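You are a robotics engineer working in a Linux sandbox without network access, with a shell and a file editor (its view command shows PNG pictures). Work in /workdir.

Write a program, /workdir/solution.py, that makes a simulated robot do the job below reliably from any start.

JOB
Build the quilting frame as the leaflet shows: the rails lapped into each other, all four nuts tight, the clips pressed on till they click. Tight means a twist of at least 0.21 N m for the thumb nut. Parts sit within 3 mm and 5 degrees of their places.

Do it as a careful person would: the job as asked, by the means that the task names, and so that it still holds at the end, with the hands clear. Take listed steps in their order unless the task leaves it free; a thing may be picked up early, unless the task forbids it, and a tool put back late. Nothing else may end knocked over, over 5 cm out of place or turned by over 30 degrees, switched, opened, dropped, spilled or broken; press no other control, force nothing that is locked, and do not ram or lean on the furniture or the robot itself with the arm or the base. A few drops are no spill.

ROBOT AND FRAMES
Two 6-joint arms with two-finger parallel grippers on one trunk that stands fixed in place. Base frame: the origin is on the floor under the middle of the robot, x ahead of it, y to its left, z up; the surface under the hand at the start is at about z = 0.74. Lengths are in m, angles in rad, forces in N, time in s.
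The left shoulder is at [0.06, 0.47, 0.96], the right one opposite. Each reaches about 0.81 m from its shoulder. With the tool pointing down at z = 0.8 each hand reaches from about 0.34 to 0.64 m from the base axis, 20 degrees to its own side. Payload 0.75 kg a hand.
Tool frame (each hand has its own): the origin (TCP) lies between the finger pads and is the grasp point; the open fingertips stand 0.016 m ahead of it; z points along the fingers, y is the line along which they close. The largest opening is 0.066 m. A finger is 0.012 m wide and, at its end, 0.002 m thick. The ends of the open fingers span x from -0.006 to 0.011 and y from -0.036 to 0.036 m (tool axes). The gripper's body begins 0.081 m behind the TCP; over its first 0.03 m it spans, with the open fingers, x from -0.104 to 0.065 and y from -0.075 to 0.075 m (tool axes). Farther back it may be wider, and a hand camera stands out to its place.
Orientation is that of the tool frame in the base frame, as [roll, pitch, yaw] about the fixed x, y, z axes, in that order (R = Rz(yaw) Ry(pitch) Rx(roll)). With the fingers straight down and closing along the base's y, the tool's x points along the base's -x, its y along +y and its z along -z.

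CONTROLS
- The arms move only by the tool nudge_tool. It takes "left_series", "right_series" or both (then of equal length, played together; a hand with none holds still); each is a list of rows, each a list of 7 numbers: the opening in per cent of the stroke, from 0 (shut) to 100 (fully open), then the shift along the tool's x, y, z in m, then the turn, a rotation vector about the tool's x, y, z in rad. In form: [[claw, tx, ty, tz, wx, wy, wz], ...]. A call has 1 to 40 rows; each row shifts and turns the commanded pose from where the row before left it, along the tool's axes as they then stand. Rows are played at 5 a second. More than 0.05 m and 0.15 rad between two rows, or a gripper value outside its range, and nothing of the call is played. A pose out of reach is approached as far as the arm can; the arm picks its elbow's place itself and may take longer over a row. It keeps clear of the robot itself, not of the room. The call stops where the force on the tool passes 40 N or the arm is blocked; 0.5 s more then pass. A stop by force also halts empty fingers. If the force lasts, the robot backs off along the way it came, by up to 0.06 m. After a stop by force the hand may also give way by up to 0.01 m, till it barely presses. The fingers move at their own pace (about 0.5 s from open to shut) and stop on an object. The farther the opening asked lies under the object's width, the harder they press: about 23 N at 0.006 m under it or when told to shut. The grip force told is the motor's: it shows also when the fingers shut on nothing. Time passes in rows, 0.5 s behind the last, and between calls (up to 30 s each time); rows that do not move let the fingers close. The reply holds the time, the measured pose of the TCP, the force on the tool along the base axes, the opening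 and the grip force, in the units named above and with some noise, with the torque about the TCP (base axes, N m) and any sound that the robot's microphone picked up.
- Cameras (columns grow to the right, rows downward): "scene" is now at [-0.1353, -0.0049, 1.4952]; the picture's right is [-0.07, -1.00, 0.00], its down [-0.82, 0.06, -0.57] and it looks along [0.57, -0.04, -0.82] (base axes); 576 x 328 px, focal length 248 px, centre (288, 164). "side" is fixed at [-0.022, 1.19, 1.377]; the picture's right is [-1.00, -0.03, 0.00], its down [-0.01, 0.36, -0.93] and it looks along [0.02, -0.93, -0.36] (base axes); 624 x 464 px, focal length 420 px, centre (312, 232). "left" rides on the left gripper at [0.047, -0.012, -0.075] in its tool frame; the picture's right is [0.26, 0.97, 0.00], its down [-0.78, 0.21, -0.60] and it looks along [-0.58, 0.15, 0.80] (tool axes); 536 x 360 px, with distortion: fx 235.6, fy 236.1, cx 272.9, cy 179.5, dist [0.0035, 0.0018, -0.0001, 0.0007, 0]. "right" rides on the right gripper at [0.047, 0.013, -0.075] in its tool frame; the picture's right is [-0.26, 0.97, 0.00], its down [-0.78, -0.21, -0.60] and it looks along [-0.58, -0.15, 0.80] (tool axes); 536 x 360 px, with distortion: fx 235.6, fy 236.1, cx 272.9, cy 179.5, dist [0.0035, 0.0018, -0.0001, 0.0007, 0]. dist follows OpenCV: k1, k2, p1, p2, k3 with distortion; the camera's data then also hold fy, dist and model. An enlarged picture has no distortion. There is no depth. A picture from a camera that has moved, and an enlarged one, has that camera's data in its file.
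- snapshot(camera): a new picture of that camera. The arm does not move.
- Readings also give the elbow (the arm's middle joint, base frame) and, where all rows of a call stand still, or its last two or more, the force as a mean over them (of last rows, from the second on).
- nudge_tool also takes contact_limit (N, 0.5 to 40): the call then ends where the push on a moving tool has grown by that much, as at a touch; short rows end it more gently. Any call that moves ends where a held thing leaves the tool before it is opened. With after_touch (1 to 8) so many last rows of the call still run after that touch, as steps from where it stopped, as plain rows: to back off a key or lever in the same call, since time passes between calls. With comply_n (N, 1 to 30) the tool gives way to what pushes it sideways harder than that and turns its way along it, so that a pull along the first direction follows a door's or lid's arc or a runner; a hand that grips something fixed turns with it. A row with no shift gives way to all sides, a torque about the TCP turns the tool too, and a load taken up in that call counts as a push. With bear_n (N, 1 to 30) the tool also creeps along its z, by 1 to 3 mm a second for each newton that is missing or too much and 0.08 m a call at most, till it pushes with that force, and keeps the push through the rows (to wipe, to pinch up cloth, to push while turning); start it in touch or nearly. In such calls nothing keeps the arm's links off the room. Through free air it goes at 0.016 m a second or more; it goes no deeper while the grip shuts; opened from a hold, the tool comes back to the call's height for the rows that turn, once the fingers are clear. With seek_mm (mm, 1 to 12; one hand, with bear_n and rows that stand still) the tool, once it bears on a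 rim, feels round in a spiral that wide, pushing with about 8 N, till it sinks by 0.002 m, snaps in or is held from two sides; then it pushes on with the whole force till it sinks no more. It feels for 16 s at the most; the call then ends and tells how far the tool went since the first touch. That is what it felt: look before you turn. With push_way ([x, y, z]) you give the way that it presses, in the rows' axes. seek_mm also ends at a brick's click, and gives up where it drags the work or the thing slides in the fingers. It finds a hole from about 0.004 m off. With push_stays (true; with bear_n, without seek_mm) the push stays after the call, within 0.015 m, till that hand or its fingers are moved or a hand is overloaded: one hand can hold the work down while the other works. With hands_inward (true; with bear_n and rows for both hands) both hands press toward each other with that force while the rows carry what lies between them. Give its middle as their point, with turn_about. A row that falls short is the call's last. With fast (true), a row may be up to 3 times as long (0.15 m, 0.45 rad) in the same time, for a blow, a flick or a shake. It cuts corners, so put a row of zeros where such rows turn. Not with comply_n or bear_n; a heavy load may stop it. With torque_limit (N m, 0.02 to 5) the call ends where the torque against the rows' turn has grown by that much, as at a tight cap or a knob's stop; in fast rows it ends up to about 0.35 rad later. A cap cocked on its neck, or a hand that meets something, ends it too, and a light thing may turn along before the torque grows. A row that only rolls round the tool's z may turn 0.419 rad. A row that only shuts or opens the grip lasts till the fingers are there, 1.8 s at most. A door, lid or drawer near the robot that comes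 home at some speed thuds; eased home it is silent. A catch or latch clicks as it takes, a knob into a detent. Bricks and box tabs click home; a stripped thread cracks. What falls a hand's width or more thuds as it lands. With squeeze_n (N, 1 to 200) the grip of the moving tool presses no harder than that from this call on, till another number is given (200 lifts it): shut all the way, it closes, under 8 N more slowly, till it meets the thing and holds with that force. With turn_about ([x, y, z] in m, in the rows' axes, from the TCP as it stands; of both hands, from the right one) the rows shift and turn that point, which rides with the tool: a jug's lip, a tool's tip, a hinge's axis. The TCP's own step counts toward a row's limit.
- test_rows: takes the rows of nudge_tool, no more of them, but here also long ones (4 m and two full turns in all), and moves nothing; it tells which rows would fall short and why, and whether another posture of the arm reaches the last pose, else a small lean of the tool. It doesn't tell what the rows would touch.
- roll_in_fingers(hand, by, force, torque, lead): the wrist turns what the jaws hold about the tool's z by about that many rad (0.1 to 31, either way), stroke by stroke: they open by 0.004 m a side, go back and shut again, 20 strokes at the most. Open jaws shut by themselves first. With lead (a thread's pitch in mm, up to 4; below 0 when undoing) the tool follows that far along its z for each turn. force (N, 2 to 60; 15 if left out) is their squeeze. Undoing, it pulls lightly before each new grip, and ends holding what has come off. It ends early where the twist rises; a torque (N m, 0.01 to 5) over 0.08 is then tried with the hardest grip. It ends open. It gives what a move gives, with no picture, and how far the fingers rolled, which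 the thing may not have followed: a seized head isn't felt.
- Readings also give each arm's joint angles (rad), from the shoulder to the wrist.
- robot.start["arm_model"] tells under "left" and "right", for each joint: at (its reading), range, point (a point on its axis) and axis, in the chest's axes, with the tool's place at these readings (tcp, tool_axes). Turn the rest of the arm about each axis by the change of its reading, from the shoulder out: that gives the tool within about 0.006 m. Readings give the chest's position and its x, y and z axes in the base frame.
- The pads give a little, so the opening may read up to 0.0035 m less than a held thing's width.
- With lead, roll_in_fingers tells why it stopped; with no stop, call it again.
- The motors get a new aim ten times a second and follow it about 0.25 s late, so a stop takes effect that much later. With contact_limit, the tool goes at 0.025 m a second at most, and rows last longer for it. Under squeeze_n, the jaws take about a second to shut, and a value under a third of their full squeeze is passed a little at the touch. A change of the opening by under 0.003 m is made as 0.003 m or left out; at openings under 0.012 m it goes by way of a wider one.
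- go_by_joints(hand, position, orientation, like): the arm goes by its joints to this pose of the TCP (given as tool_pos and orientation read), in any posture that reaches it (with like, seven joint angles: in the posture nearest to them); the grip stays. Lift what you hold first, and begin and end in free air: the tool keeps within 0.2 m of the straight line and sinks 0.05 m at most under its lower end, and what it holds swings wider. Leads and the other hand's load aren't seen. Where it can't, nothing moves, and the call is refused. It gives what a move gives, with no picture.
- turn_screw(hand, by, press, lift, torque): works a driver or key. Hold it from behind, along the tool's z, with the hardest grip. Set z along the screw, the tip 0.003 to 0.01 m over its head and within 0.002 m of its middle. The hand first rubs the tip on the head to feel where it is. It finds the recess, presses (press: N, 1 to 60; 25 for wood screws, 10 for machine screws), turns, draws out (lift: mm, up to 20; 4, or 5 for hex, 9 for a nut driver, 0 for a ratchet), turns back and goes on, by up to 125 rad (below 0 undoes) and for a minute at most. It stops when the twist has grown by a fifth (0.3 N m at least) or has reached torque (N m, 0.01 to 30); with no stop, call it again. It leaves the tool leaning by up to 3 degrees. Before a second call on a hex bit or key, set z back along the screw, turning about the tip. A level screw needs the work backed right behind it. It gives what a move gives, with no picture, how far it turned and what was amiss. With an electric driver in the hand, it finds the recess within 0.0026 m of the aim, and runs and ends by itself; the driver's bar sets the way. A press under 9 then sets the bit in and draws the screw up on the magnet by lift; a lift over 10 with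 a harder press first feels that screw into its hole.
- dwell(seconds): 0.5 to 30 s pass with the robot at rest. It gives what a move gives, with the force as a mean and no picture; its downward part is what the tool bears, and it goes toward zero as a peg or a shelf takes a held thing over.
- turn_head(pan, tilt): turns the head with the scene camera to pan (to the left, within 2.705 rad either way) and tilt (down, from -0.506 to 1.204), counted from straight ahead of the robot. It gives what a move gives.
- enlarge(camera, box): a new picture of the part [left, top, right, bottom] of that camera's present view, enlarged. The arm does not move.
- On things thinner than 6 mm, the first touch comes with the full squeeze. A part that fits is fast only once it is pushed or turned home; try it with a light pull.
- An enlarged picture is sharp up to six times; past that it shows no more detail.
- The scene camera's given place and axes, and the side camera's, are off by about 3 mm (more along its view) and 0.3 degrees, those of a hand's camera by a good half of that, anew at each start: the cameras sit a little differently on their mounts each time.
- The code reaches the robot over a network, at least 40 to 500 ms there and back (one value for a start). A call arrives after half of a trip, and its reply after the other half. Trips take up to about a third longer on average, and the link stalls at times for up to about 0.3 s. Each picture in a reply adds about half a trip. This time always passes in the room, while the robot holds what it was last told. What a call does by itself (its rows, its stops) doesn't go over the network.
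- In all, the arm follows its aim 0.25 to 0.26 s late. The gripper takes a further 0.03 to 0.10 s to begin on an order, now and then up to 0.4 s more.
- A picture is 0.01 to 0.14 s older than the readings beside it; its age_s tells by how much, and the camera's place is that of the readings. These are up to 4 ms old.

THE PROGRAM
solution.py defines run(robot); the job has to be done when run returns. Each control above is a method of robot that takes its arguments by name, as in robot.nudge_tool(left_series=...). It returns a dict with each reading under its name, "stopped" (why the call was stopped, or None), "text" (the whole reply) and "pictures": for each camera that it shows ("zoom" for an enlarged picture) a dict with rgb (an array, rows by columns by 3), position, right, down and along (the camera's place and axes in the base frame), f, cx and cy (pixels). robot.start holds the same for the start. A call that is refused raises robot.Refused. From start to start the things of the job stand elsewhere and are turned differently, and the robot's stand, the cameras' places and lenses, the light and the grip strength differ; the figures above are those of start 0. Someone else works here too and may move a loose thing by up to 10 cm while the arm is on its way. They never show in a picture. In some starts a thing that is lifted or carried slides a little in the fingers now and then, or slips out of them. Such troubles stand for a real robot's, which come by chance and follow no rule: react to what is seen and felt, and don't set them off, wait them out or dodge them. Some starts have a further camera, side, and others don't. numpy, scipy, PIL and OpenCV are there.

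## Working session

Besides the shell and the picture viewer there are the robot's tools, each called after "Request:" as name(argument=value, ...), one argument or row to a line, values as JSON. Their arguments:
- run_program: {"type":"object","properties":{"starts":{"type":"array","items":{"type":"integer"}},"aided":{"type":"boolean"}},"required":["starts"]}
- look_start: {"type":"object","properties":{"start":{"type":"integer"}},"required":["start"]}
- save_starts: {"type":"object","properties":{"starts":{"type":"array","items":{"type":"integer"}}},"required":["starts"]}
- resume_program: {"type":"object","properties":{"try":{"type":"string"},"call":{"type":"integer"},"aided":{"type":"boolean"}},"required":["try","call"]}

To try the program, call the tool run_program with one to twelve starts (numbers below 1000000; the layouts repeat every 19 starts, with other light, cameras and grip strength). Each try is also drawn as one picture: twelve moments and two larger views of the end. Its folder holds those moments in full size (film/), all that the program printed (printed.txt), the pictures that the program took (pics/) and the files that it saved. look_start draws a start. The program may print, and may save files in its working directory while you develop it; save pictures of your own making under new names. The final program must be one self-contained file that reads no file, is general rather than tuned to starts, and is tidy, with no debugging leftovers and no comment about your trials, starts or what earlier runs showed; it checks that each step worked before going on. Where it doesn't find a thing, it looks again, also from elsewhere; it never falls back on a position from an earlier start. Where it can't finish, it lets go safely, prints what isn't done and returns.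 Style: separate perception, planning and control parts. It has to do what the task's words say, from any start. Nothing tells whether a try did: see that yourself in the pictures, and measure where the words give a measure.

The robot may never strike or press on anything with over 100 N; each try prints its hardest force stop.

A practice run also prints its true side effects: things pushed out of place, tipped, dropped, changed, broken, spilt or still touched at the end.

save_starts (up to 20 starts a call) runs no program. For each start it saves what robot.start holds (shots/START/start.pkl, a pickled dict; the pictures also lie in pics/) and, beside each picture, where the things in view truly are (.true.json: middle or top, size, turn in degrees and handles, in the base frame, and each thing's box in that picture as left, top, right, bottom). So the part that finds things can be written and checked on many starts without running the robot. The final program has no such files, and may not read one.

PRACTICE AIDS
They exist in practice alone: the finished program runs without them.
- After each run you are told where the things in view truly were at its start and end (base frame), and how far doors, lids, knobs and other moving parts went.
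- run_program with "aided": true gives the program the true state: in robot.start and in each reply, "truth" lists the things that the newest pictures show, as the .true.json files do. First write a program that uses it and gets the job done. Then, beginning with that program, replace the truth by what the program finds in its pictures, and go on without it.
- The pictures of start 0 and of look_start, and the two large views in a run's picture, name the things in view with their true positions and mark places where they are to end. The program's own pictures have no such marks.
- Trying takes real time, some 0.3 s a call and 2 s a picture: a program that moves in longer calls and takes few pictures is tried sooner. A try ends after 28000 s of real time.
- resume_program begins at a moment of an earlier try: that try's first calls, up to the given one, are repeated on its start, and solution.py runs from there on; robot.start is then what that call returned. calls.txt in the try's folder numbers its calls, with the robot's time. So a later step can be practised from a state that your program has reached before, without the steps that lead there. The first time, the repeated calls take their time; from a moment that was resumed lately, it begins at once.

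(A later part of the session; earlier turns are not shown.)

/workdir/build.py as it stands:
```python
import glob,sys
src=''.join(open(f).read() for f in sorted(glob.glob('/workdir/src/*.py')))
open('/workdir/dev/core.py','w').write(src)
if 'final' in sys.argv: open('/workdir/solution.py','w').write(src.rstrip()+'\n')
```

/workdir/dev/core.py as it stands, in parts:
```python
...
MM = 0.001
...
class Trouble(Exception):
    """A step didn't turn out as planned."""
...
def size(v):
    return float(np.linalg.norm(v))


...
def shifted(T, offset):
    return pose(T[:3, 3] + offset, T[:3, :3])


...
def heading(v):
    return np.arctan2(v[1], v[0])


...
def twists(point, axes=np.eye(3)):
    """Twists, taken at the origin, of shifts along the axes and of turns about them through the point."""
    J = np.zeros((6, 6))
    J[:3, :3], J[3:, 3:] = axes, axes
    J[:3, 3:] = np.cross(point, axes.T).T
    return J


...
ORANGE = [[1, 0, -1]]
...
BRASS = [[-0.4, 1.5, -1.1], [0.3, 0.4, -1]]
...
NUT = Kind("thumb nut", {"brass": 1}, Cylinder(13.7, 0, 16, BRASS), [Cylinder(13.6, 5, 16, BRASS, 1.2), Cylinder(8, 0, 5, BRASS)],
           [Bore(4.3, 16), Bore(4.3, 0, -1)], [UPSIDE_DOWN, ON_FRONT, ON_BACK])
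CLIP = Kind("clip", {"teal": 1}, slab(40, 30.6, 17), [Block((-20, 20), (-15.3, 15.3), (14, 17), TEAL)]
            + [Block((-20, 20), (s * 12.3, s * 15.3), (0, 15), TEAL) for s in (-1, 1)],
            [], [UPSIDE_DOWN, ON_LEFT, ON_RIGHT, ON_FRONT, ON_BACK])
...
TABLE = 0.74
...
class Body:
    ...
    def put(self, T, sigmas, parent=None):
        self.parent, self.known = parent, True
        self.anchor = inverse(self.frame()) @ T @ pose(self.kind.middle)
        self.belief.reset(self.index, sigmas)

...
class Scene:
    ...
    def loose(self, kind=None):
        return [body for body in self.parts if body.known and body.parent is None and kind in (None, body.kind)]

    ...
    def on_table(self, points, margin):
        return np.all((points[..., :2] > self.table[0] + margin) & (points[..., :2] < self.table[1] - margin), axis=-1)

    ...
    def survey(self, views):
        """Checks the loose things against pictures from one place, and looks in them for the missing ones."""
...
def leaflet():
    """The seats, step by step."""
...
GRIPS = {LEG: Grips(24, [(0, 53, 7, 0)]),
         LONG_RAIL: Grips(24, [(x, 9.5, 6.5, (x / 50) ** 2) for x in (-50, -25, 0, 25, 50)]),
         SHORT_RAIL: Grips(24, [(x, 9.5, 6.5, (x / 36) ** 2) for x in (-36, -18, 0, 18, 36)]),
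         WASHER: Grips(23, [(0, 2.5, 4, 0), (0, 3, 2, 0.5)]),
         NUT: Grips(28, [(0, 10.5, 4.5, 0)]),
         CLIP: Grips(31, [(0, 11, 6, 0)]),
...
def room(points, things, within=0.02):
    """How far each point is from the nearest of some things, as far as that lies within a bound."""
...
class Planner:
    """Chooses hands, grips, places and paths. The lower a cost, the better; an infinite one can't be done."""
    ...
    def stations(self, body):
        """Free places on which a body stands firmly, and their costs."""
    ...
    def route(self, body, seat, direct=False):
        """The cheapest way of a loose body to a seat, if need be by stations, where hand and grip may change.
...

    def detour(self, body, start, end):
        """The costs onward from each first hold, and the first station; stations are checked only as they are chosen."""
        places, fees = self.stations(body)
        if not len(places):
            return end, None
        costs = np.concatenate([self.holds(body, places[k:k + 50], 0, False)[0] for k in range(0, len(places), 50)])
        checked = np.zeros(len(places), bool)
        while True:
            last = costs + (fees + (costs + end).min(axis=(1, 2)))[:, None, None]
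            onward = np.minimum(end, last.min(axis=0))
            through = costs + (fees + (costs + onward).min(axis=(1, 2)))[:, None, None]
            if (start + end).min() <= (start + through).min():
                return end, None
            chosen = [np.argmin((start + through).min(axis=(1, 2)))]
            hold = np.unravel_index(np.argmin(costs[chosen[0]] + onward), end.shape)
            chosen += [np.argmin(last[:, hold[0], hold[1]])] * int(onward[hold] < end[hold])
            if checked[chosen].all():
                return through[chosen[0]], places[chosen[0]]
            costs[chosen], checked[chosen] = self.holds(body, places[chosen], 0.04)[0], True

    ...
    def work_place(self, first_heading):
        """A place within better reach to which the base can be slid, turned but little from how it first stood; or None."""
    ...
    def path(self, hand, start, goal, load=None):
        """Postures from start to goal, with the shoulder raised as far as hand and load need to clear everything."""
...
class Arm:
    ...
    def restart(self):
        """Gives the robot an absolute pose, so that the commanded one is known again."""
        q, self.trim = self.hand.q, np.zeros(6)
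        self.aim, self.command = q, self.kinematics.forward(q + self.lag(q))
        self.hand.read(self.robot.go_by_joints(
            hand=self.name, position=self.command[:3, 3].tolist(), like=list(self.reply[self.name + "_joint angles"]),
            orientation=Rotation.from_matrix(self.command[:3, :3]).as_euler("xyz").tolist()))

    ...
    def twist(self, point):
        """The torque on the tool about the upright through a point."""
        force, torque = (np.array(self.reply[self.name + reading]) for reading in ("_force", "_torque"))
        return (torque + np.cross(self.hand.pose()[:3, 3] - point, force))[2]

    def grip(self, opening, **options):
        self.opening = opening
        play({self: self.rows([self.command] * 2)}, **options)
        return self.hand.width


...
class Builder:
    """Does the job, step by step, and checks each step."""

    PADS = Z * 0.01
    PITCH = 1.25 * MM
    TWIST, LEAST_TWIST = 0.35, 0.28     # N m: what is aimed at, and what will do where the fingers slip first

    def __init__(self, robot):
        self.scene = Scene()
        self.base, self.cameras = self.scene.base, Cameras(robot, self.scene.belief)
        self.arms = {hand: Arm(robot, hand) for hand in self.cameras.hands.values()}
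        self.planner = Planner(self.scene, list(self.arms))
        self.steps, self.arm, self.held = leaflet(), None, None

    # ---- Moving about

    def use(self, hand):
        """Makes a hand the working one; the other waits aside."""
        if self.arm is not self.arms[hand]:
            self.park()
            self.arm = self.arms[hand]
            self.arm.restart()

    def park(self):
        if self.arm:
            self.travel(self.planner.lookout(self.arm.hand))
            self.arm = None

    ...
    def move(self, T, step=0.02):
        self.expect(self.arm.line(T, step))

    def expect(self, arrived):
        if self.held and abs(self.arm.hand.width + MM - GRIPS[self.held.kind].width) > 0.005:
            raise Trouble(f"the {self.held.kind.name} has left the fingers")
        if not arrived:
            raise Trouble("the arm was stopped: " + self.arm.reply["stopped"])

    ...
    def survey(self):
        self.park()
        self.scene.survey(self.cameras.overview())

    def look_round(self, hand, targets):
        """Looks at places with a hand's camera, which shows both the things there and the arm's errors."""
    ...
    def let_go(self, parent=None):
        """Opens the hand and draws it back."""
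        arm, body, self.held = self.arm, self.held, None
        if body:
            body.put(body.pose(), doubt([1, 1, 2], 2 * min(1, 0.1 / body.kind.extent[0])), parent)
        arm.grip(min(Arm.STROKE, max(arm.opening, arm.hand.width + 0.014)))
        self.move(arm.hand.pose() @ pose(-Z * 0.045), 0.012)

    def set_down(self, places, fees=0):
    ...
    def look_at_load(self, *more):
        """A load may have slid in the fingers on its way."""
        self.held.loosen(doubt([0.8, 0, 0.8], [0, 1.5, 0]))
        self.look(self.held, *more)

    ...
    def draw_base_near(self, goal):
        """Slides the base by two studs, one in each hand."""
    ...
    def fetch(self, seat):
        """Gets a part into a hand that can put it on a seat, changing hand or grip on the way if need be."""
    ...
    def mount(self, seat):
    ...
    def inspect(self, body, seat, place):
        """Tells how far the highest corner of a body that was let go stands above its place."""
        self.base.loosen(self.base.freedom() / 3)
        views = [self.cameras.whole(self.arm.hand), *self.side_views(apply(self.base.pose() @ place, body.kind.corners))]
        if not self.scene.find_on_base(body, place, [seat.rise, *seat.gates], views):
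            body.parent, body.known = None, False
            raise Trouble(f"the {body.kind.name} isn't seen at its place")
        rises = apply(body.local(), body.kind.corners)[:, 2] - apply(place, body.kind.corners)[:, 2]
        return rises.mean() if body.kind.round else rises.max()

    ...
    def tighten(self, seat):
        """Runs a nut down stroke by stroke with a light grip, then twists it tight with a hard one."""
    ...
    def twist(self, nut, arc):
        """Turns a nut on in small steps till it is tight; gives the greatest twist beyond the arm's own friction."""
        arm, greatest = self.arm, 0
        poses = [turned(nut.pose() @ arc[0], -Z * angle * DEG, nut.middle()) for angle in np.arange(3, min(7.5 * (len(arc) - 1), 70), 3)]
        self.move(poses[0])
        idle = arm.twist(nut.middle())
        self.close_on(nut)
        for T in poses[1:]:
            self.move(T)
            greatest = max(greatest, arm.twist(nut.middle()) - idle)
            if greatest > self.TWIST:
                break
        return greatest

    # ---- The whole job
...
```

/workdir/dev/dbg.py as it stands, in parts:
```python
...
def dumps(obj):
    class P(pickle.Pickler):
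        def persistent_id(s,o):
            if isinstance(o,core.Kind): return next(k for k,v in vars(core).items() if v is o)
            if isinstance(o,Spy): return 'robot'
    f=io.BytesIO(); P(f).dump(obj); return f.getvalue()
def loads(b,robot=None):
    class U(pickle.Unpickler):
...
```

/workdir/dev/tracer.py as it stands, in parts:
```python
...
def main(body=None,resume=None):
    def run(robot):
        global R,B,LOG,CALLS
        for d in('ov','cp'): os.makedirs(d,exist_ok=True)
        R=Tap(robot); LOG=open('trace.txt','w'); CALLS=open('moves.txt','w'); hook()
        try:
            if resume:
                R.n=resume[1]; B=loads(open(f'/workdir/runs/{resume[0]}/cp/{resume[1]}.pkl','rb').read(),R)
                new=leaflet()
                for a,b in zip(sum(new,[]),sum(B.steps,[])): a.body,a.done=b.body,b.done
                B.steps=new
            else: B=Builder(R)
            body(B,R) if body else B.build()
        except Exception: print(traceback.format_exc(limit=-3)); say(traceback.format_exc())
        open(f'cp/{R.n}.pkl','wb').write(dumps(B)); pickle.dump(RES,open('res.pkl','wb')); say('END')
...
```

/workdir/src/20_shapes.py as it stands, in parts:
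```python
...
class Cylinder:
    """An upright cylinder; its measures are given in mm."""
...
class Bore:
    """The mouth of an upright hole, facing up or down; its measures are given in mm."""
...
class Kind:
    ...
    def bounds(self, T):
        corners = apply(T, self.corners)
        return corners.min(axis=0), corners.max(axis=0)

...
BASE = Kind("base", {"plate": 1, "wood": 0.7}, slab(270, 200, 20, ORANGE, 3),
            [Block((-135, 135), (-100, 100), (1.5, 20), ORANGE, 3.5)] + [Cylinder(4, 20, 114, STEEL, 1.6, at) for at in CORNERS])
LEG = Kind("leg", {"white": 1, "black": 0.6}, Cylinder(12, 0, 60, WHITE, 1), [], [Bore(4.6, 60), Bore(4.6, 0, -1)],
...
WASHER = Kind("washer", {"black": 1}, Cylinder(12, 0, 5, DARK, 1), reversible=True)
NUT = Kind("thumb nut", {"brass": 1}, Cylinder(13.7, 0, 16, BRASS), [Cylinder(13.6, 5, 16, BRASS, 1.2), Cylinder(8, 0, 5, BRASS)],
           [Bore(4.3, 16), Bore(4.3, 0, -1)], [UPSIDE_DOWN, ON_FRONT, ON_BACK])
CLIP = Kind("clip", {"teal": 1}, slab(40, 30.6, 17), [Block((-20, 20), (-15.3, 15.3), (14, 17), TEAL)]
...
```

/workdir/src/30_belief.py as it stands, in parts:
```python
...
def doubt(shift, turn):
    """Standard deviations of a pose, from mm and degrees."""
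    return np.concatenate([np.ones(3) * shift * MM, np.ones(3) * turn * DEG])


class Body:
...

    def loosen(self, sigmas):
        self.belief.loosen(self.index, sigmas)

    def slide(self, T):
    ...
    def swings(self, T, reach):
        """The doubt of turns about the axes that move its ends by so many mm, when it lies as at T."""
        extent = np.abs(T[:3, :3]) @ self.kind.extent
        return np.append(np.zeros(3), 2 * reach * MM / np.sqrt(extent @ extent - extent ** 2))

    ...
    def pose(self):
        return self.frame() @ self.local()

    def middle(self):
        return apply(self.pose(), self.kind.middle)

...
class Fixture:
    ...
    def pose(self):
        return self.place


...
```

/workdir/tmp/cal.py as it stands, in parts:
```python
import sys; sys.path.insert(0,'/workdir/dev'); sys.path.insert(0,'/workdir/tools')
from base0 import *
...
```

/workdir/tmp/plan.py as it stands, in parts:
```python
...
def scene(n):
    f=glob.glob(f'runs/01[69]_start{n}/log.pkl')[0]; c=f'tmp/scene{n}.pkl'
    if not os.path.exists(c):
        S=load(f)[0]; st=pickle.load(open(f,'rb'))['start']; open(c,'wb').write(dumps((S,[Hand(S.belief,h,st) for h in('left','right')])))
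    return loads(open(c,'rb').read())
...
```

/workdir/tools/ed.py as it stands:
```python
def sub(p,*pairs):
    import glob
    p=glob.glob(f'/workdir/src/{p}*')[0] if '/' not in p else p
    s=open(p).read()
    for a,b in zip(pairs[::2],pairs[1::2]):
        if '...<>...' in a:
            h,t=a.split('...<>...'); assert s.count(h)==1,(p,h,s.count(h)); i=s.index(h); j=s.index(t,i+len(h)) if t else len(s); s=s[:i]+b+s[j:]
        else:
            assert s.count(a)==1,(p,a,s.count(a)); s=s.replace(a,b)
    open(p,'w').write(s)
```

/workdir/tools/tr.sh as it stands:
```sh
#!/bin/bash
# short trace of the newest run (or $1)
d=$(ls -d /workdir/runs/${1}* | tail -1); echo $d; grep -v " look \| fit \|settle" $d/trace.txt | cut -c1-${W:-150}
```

View /workdir/tmp/a.png

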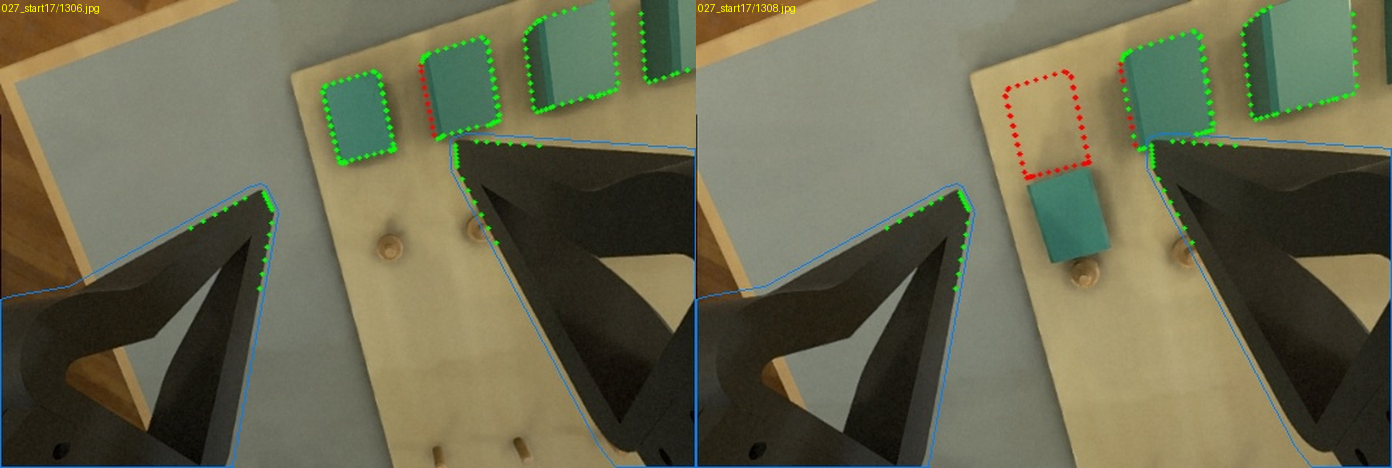

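```bash
cd /workdir && cat > tmp/e.py <<'E'
import sys; sys.path.insert(0,'/workdir/tools')
from ed import sub
sub('20_','Cylinder(8, 0, 5, BRASS)','Cylinder(8.3, 0, 5, BRASS, 0.3)','[Bore(4.3, 16), Bore(4.3, 0, -1)]','[Bore(4.2, 16), Bore(4.2, 0, -1)]','(1.5, 20), ORANGE','(2, 20), ORANGE')
sub('30_','''    def loosen(self, sigmas):
        self.belief.loosen(self.index, sigmas)
''','''    def lose(self):
        """Notes that it isn't known where it is; it keeps its last pose in the room."""
        self.put(self.pose(), np.zeros(6))
        self.known = False

    def loosen(self, sigmas):
        self.belief.loosen(self.index, sigmas)
''')
sub('70_','''        if self.held and abs(self.arm.hand.width + MM - GRIPS[self.held.kind].width) > 0.005:
            raise Trouble(f"the {self.held.kind.name} has left the fingers")
''','''        if self.held and self.arm.hand.width < 0.004:
            raise Trouble(f"the {self.held.kind.name} has left the fingers")
''','''            body.parent, body.known = None, False
''','''            body.lose()
''','''        self.steps, self.arm, self.held = leaflet(), None, None
''','''        self.steps, self.arm, self.held = leaflet(), None, None
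        self.troubles = (Trouble, robot.Refused)
''','''            greatest = max(greatest, arm.twist(nut.middle()) - idle)
            if greatest > self.TWIST:
                break
        return greatest
''','''            twists.append(arm.twist(nut.middle()) - idle)
            greatest = max(greatest, np.mean(twists[-2:]))
            if greatest > self.TWIST:
                break
        return greatest
''','arm, greatest = self.arm, 0','arm, twists, greatest = self.arm, [0], 0','0.35, 0.28 ','0.34, 0.27 ',
'''    def build(self):...<>...def run(robot)''','''    def withdraw(self):
        """Takes the working hand straight out of whatever it is among, with its load if it still has it."""
        arm = self.arm
        arm.restart()
        if self.held and arm.grip(0) < 0.004:
            self.held.lose()
            self.held = None
        if self.held:
            rise = Planner.CLEAR_HEIGHT - 0.015 - self.held.kind.bounds(self.held.pose())[0][2]
            self.move(shifted(arm.hand.pose(), Z * max(0, rise)), 0.005)
        elif arm.hand.pose()[2, 3] < Planner.CLEAR_HEIGHT + 0.01:
            self.let_go()

    def recover(self):
        """Gets the hands clear and empty, and takes stock."""
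        if self.arm:
            self.withdraw()
        self.survey()
        if self.held:
            self.use(self.held.parent)
            self.look_at_load()
            self.set_down(*self.planner.stations(self.held))

    def hunt(self, kind):
        """Looks for a missing part with the hands' cameras, first where it was last."""
        lost = [body for body in self.scene.parts if body.kind is kind and not body.known]
        targets = np.array([(x, y, TABLE) for x in (0.32, 0.5) for y in np.arange(-0.54, 0.55, 0.18)])
        targets = [self.base.middle(), *targets[self.scene.on_table(targets, 0)]]
        for target in sorted(targets, key=lambda p: size(p - lost[0].middle())):
            self.look_round(min(self.arms, key=lambda hand: size(hand.kinematics.shoulder - target)), [target])
            if self.scene.loose(kind):
                return
        raise Trouble(f"a {kind.name} isn't found")

    def persist(self, action, *arguments):
        """Carries out an action, taking stock and beginning it anew after each trouble."""
        for attempt in itertools.count():
            try:
                if attempt:
                    self.recover()
                return action(*arguments)
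            except self.troubles:
                if attempt == 7:
                    raise

    def bring_base_near(self, first_heading):
        for _ in range(3):
            goal = self.planner.work_place(first_heading)
            if goal is None:
                return
            self.draw_base_near(goal)
            self.survey()

    def fill(self, seat):
        if not self.base.known:
            raise Trouble("the base isn't seen")
        if not seat.body:
            if not self.scene.loose(seat.kind):
                self.hunt(seat.kind)
            self.fetch(seat)
            self.mount(seat)
        if seat.kind is NUT:
            self.tighten(seat)
        elif seat.kind is not CLIP:
            seat.body.put(self.base.pose() @ seat.place, doubt([0.6, 0.6, 0.3], 0) + seat.body.swings(seat.place, 0.4), self.base)
        seat.done = True

    def build(self):
        if self.scene.easel is None:
            self.persist(self.get_bearings)
            self.persist(self.bring_base_near, heading(self.base.pose()[:3, 0]))
        for step in self.steps:
            for seat in sorted([seat for seat in step if not seat.done], key=self.planner.ease):
                self.persist(self.fill, seat)
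        self.park()


''')
sub('50_','''    def detour(self''','''    def ease(self, seat):
        return -min([self.route(body, seat, True)[0] for body in self.scene.loose(seat.kind)], default=0)

    def detour(self''')
sub('/workdir/dev/tracer.py','''                B.steps=new
''','''                B.steps=new; B.troubles=(Trouble,robot.Refused)
''')
sub('/workdir/dev/dbg.py','''            if isinstance(o,Spy): return 'robot'
''','''            if isinstance(o,Spy): return 'robot'
            if isinstance(o,type) and o.__name__=='Refused': return 'Trouble'
''')
E
python3 tmp/e.py && python3 build.py && cat > solution.py <<'E'
import sys; sys.path.insert(0,'/workdir/dev')
from tracer import *
run=main(None,("027_start17",1304))
E
```

```text
(no output)
```

Request:
resume_program(
  try="027_start17",
  call=1304,
  aided=true,
)

```text
start 17: the program ran to its end; ended at 2391 s after 202 calls; force stops 1, the hardest at 40 N; side effects: none; picture: runs/028_start17/film.png
truly, at the start (base frame, m): frame base middle [0.466, -0.075, 0.797], turned -169.0 degrees; long rail middle [0.435, 0.162, 0.757], turned 6.0 degrees; short rail middle [0.424, 0.27, 0.757], turned 6.0 degrees; long rail middle [0.429, 0.216, 0.757], turned 6.0 degrees; short rail middle [0.364, 0.319, 0.757], turned -166.0 degrees; turned leg middle [0.563, -0.269, 0.778], turned -90.0 degrees; washer middle [0.413, -0.269, 0.757], turned -90.0 degrees; turned leg middle [0.543, -0.312, 0.778], turned -69.0 degrees; washer middle [0.413, -0.323, 0.757], turned -90.0 degrees; turned leg middle [0.54, -0.369, 0.778], turned -61.0 degrees; washer middle [0.413, -0.377, 0.757], turned -90.0 degrees; turned leg middle [0.563, -0.431, 0.778], turned -90.0 degrees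; washer middle [0.413, -0.431, 0.757], turned -90.0 degrees; thumb nut middle [0.488, -0.269, 0.756], turned -90.0 degrees; quilt clip middle [0.338, -0.269, 0.756], turned 0.0 degrees; thumb nut middle [0.488, -0.323, 0.756], turned -90.0 degrees
truly, at the end (base frame, m): frame base middle [0.375, -0.065, 0.797], turned -176.0 degrees; long rail middle [0.369, 0.01, 0.829], turned 4.0 degrees; short rail middle [0.484, -0.057, 0.829], turned -86.0 degrees; long rail middle [0.379, -0.139, 0.829], turned -176.0 degrees; short rail middle [0.265, -0.072, 0.829], turned -86.0 degrees; turned leg middle [0.48, 0.017, 0.79], turned -124.0 degrees; washer middle [0.479, 0.017, 0.838], turned -105.0 degrees; turned leg middle [0.49, -0.133, 0.79], turned -45.0 degrees; washer middle [0.489, -0.132, 0.838], turned -104.0 degrees; turned leg middle [0.26, 0.002, 0.79], turned -5.0 degrees; washer middle [0.269, -0.147, 0.838], turned -57.0 degrees; turned leg middle [0.27, -0.147, 0.79], turned -59.0 degrees; washer middle [0.26, 0.002, 0.838], turned -16.0 degrees; thumb nut middle [0.479, 0.017, 0.849], turned -128.0 degrees; quilt clip middle [0.379, -0.139, 0.831], turned 4.0 degrees; thumb nut middle [0.26, 0.003, 0.849], turned -61.0 degrees
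```

```bash
cd /workdir; W=170 tools/tr.sh | grep -v "pick:\| mount \| tighten thumb.* $"
```

```text
/workdir/runs/028_start17
1304    0 == fill clip@[110.   0.]
1304    0  approach clip12  right tilt -25 at [ 335.  -429.   756.3] up [ 0.3 -0.1 57. ]
1308 2168   TROUBLE the clip isn't seen where it should be
1308 2168 recover 
1311 2172  survey 
1318 2179   survey: known 21 base [366.4 -63.5 750.4] 3.4 fallen []
1318 2179 == fill clip@[110.   0.]
1319 2182  approach clip12  right tilt -25 at [ 387.2 -427.9  756.5] up [ 0.  0. 57.]
1334 2206  offsets [-1.2 -0.1 33.3 -0.8 -0.  33.5] F [-3.1, -2.3, -0.4]
1347 2217  offsets [-0.8  0.8 11.2 -0.9  0.8 11. ] F [-0.3, 0.0, 1.6]
1348 2218  offsets [-1.6  0.2  5.1 -1.7  0.2  5. ] F [1.0, 0.3, 1.3]
1354 2223   ! ['heard: snap'] [-6.8, -8.2, 16.6]
1371 2236  press: False F [3.9, 4.5, 30.1]
1371 2236  offsets [ 2.1  2.7 -1.   2.   2.7 -0.7] F [3.9, 4.5, 30.1]
1376 2239  inspect: -0.2 
1376 2239 == fill clip@[ 0. 75.]
1376 2239  approach clip11  right tilt -25 at [ 334.8 -374.6  756.9] up [ 0.2 -0.3 57. ]
1395 2270  offsets [-1.3  0.1 37.5 -1.3  0.1 37.2] F [-0.1, -0.5, 0.7]
1404 2278  offsets [-1.8 -0.4  9.9 -1.8 -0.4  9.9] F [-0.3, -0.4, 2.2]
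1405 2279  offsets [-0.9 -0.1  3.7 -1.   0.   3.7] F [0.2, 1.6, 0.9]
1415 2287   ! ['heard: snap'] [-11.1, -15.3, 20.8]
1420 2291   ! ['stops so far: 1, the hardest at 40 N', 'stopped in row 1 (right hand): the force on the tool passed its limit at 40'] [-2.7, -3.9, 4.9]
1421 2292  press: False F [-2.7, -3.9, 4.9]
1421 2292  offsets [-0.9  0.1  0.1 -0.9  0.1 -0.3] F [-2.7, -3.9, 4.9]
1422 2294  ! ['stops so far: 1, the hardest at 40 N'] [0.5, 2.2, 0.1]
1423 2295  ! ['stops so far: 1, the hardest at 40 N'] [2.8, 5.1, -0.7]
1426 2295  inspect: 0.3 
1426 2295 == fill clip@[  0. -75.]
1426 2295  approach clip9  right tilt 0 at [ 334.1 -266.7  757. ] up [ 0.5  0.3 57. ]
1427 2305   ! ['stops so far: 1, the hardest at 40 N'] [0.5, 0.4, 1.3]
1428 2306   ! ['stops so far: 1, the hardest at 40 N'] [0.2, -0.1, 0.0]
1430 2307   ! ['stops so far: 1, the hardest at 40 N'] [1.2, 0.3, 0.8]
1432 2309   ! ['stops so far: 1, the hardest at 40 N'] [0.5, 1.1, 0.6]
1434 2310    ! ['stops so far: 1, the hardest at 40 N'] [0.7, 0.0, 1.6]
1435 2310    ! ['stops so far: 1, the hardest at 40 N'] [-1.1, -1.2, 0.4]
1436 2311    ! ['stops so far: 1, the hardest at 40 N'] [0.9, 0.0, -2.1]
1437 2313   ! ['stops so far: 1, the hardest at 40 N'] [-0.2, -0.3, 1.1]
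1438 2314    ! ['stops so far: 1, the hardest at 40 N'] [-1.5, -0.7, 1.7]
1439 2315  ! ['stops so far: 1, the hardest at 40 N'] [-1.2, -1.3, 0.8]
1440 2317  ! ['stops so far: 1, the hardest at 40 N'] [0.5, 1.1, -2.6]
1442 2323  ! ['stops so far: 1, the hardest at 40 N'] [-0.7, -0.6, 0.5]
1444 2323  offsets [-1.4  1.4 37.3 -1.5  1.5 35.9] F [-0.7, -0.6, 0.5]
1445 2325  ! ['stops so far: 1, the hardest at 40 N'] [0.2, 0.6, 0.9]
1449 2326   ! ['stops so far: 1, the hardest at 40 N'] [-2.1, -1.7, 0.5]
1450 2328  ! ['stops so far: 1, the hardest at 40 N'] [-0.1, 1.4, 1.8]
1450 2328  offsets [-0.1 -0.4 10.3 -0.1 -0.5 10.4] F [-0.1, 1.4, 1.8]
1451 2329  ! ['stops so far: 1, the hardest at 40 N'] [-0.1, 0.9, 1.7]
1451 2329  offsets [-0.   0.   3.3 -0.  -0.1  3.4] F [-0.1, 0.9, 1.7]
1452 2330   ! ['stops so far: 1, the hardest at 40 N'] [0.3, -0.5, 4.6]
1453 2330   ! ['stops so far: 1, the hardest at 40 N'] [-2.1, -1.7, 6.9]
1454 2331   ! ['stops so far: 1, the hardest at 40 N'] [-1.4, -2.0, 11.2]
1455 2332   ! ['stops so far: 1, the hardest at 40 N'] [-3.3, -1.9, 13.1]
1456 2333   ! ['stops so far: 1, the hardest at 40 N'] [-6.1, -6.2, 17.5]
1457 2334   ! ['stops so far: 1, the hardest at 40 N'] [-5.9, -5.2, 19.3]
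1458 2334   ! ['heard: snap', 'stops so far: 1, the hardest at 40 N'] [-8.5, -7.8, 22.9]
1459 2335   ! ['stops so far: 1, the hardest at 40 N'] [-7.5, -6.1, 25.5]
1460 2336   ! ['stops so far: 1, the hardest at 40 N'] [-11.1, -10.4, 28.2]
1461 2337   ! ['stops so far: 1, the hardest at 40 N'] [-12.3, -11.1, 32.0]
1461 2337  press: False F [-12.3, -11.1, 32.0]
1461 2337  offsets [-0.3  0.4  0.3 -0.3  0.4  0.2] F [-12.3, -11.1, 32.0]
1462 2339  ! ['stops so far: 1, the hardest at 40 N'] [0.9, 1.7, 0.4]
1463 2341  ! ['stops so far: 1, the hardest at 40 N'] [-1.5, 0.2, -2.1]
1466 2341  inspect: 0.6 true-belief [ 4.7 -2.4 -0.1] z0.822 tilt0 yaw4.0
1466 2341 == fill clip@[-110.    0.]
1466 2341  approach clip10  right tilt 0 at [ 334.4 -320.6  756.7] up [ 0.5  0.  57. ]
1467 2346   ! ['stops so far: 1, the hardest at 40 N'] [0.9, 0.2, 2.0]
1469 2348   ! ['stops so far: 1, the hardest at 40 N'] [-0.1, 0.8, 1.8]
1471 2349   ! ['stops so far: 1, the hardest at 40 N'] [0.3, 0.7, 1.5]
1473 2350    ! ['stops so far: 1, the hardest at 40 N'] [1.3, 0.5, 2.2]
1474 2351    ! ['stops so far: 1, the hardest at 40 N'] [0.0, 0.2, 0.9]
1475 2352   ! ['stops so far: 1, the hardest at 40 N'] [0.3, 0.4, 1.5]
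1476 2353  ! ['stops so far: 1, the hardest at 40 N'] [1.4, 0.1, 6.4]
1477 2355  ! ['stops so far: 1, the hardest at 40 N'] [-0.2, -0.1, -2.3]
1479 2363  ! ['stops so far: 1, the hardest at 40 N'] [-0.6, -1.9, 0.9]
1481 2363  offsets [-2.   1.1 35.4 -1.9  1.1 35.5] F [-0.6, -1.9, 0.9]
1482 2365  ! ['stops so far: 1, the hardest at 40 N'] [0.3, -0.2, 1.3]
1486 2366   ! ['stops so far: 1, the hardest at 40 N'] [1.3, 5.0, -1.1]
1487 2367   ! ['stops so far: 1, the hardest at 40 N'] [-2.4, -4.1, 0.2]
1488 2368   ! ['stops so far: 1, the hardest at 40 N'] [-1.6, -1.7, 0.6]
1489 2369   ! ['stops so far: 1, the hardest at 40 N'] [-1.1, -2.2, -0.2]
1490 2370  ! ['stops so far: 1, the hardest at 40 N'] [-0.3, -0.4, 2.1]
1490 2370  offsets [-0.3  1.  10.4 -0.1  1.  10.3] F [-0.3, -0.4, 2.1]
1491 2371  ! ['stops so far: 1, the hardest at 40 N'] [0.0, -0.6, 1.3]
1491 2371  offsets [-0.7  0.3  3.2 -0.6  0.3  3.1] F [0.0, -0.6, 1.3]
1492 2372   ! ['stops so far: 1, the hardest at 40 N'] [-1.3, -0.5, 2.7]
1493 2373   ! ['stops so far: 1, the hardest at 40 N'] [-1.5, -1.8, 6.0]
1494 2374   ! ['stops so far: 1, the hardest at 40 N'] [-2.6, -2.7, 9.1]
1495 2374   ! ['stops so far: 1, the hardest at 40 N'] [-2.8, -3.9, 12.9]
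1496 2375   ! ['heard: snap', 'stops so far: 1, the hardest at 40 N'] [-4.7, -7.3, 16.9]
1497 2376   ! ['stops so far: 1, the hardest at 40 N'] [-4.8, -9.5, 20.6]
1498 2377   ! ['stops so far: 1, the hardest at 40 N'] [-6.1, -10.8, 25.0]
1499 2378   ! ['stops so far: 1, the hardest at 40 N'] [-8.7, -13.5, 30.9]
1499 2378  press: False F [-8.7, -13.5, 30.9]
1499 2378  offsets [-0.2 -0.  -0.  -0.2 -0.  -0. ] F [-8.7, -13.5, 30.9]
1500 2380  ! ['stops so far: 1, the hardest at 40 N'] [-0.1, -0.1, -0.6]
1501 2381  ! ['stops so far: 1, the hardest at 40 N'] [0.4, -0.9, -1.6]
1504 2381  inspect: 0.4 true-belief [ 5.8 -1.5 -1. ] z0.822 tilt0 yaw94.0
1505 2390 ! ['stops so far: 1, the hardest at 40 N'] [-0.8, -0.2, -2.4]
1506 2391 ! ['stops so far: 1, the hardest at 40 N'] [1.2, -1.4, -0.2]
1506 2391 END
```

```bash
cd /workdir; ls; wc -l src/*.py dev/tracer.py
```

```text
build.py
dev
pics
runs
shots
solution.py
src
start0
tmp
tools
   104 src/00_head.py
    48 src/10_kin.py
   187 src/20_shapes.py
   269 src/30_belief.py
   170 src/35_fit.py
   113 src/38_overview.py
    36 src/40_scene.py
   151 src/42_world.py
   310 src/50_plan.py
   126 src/60_arm.py
   392 src/70_build.py
   112 dev/tracer.py
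  2018 total
```

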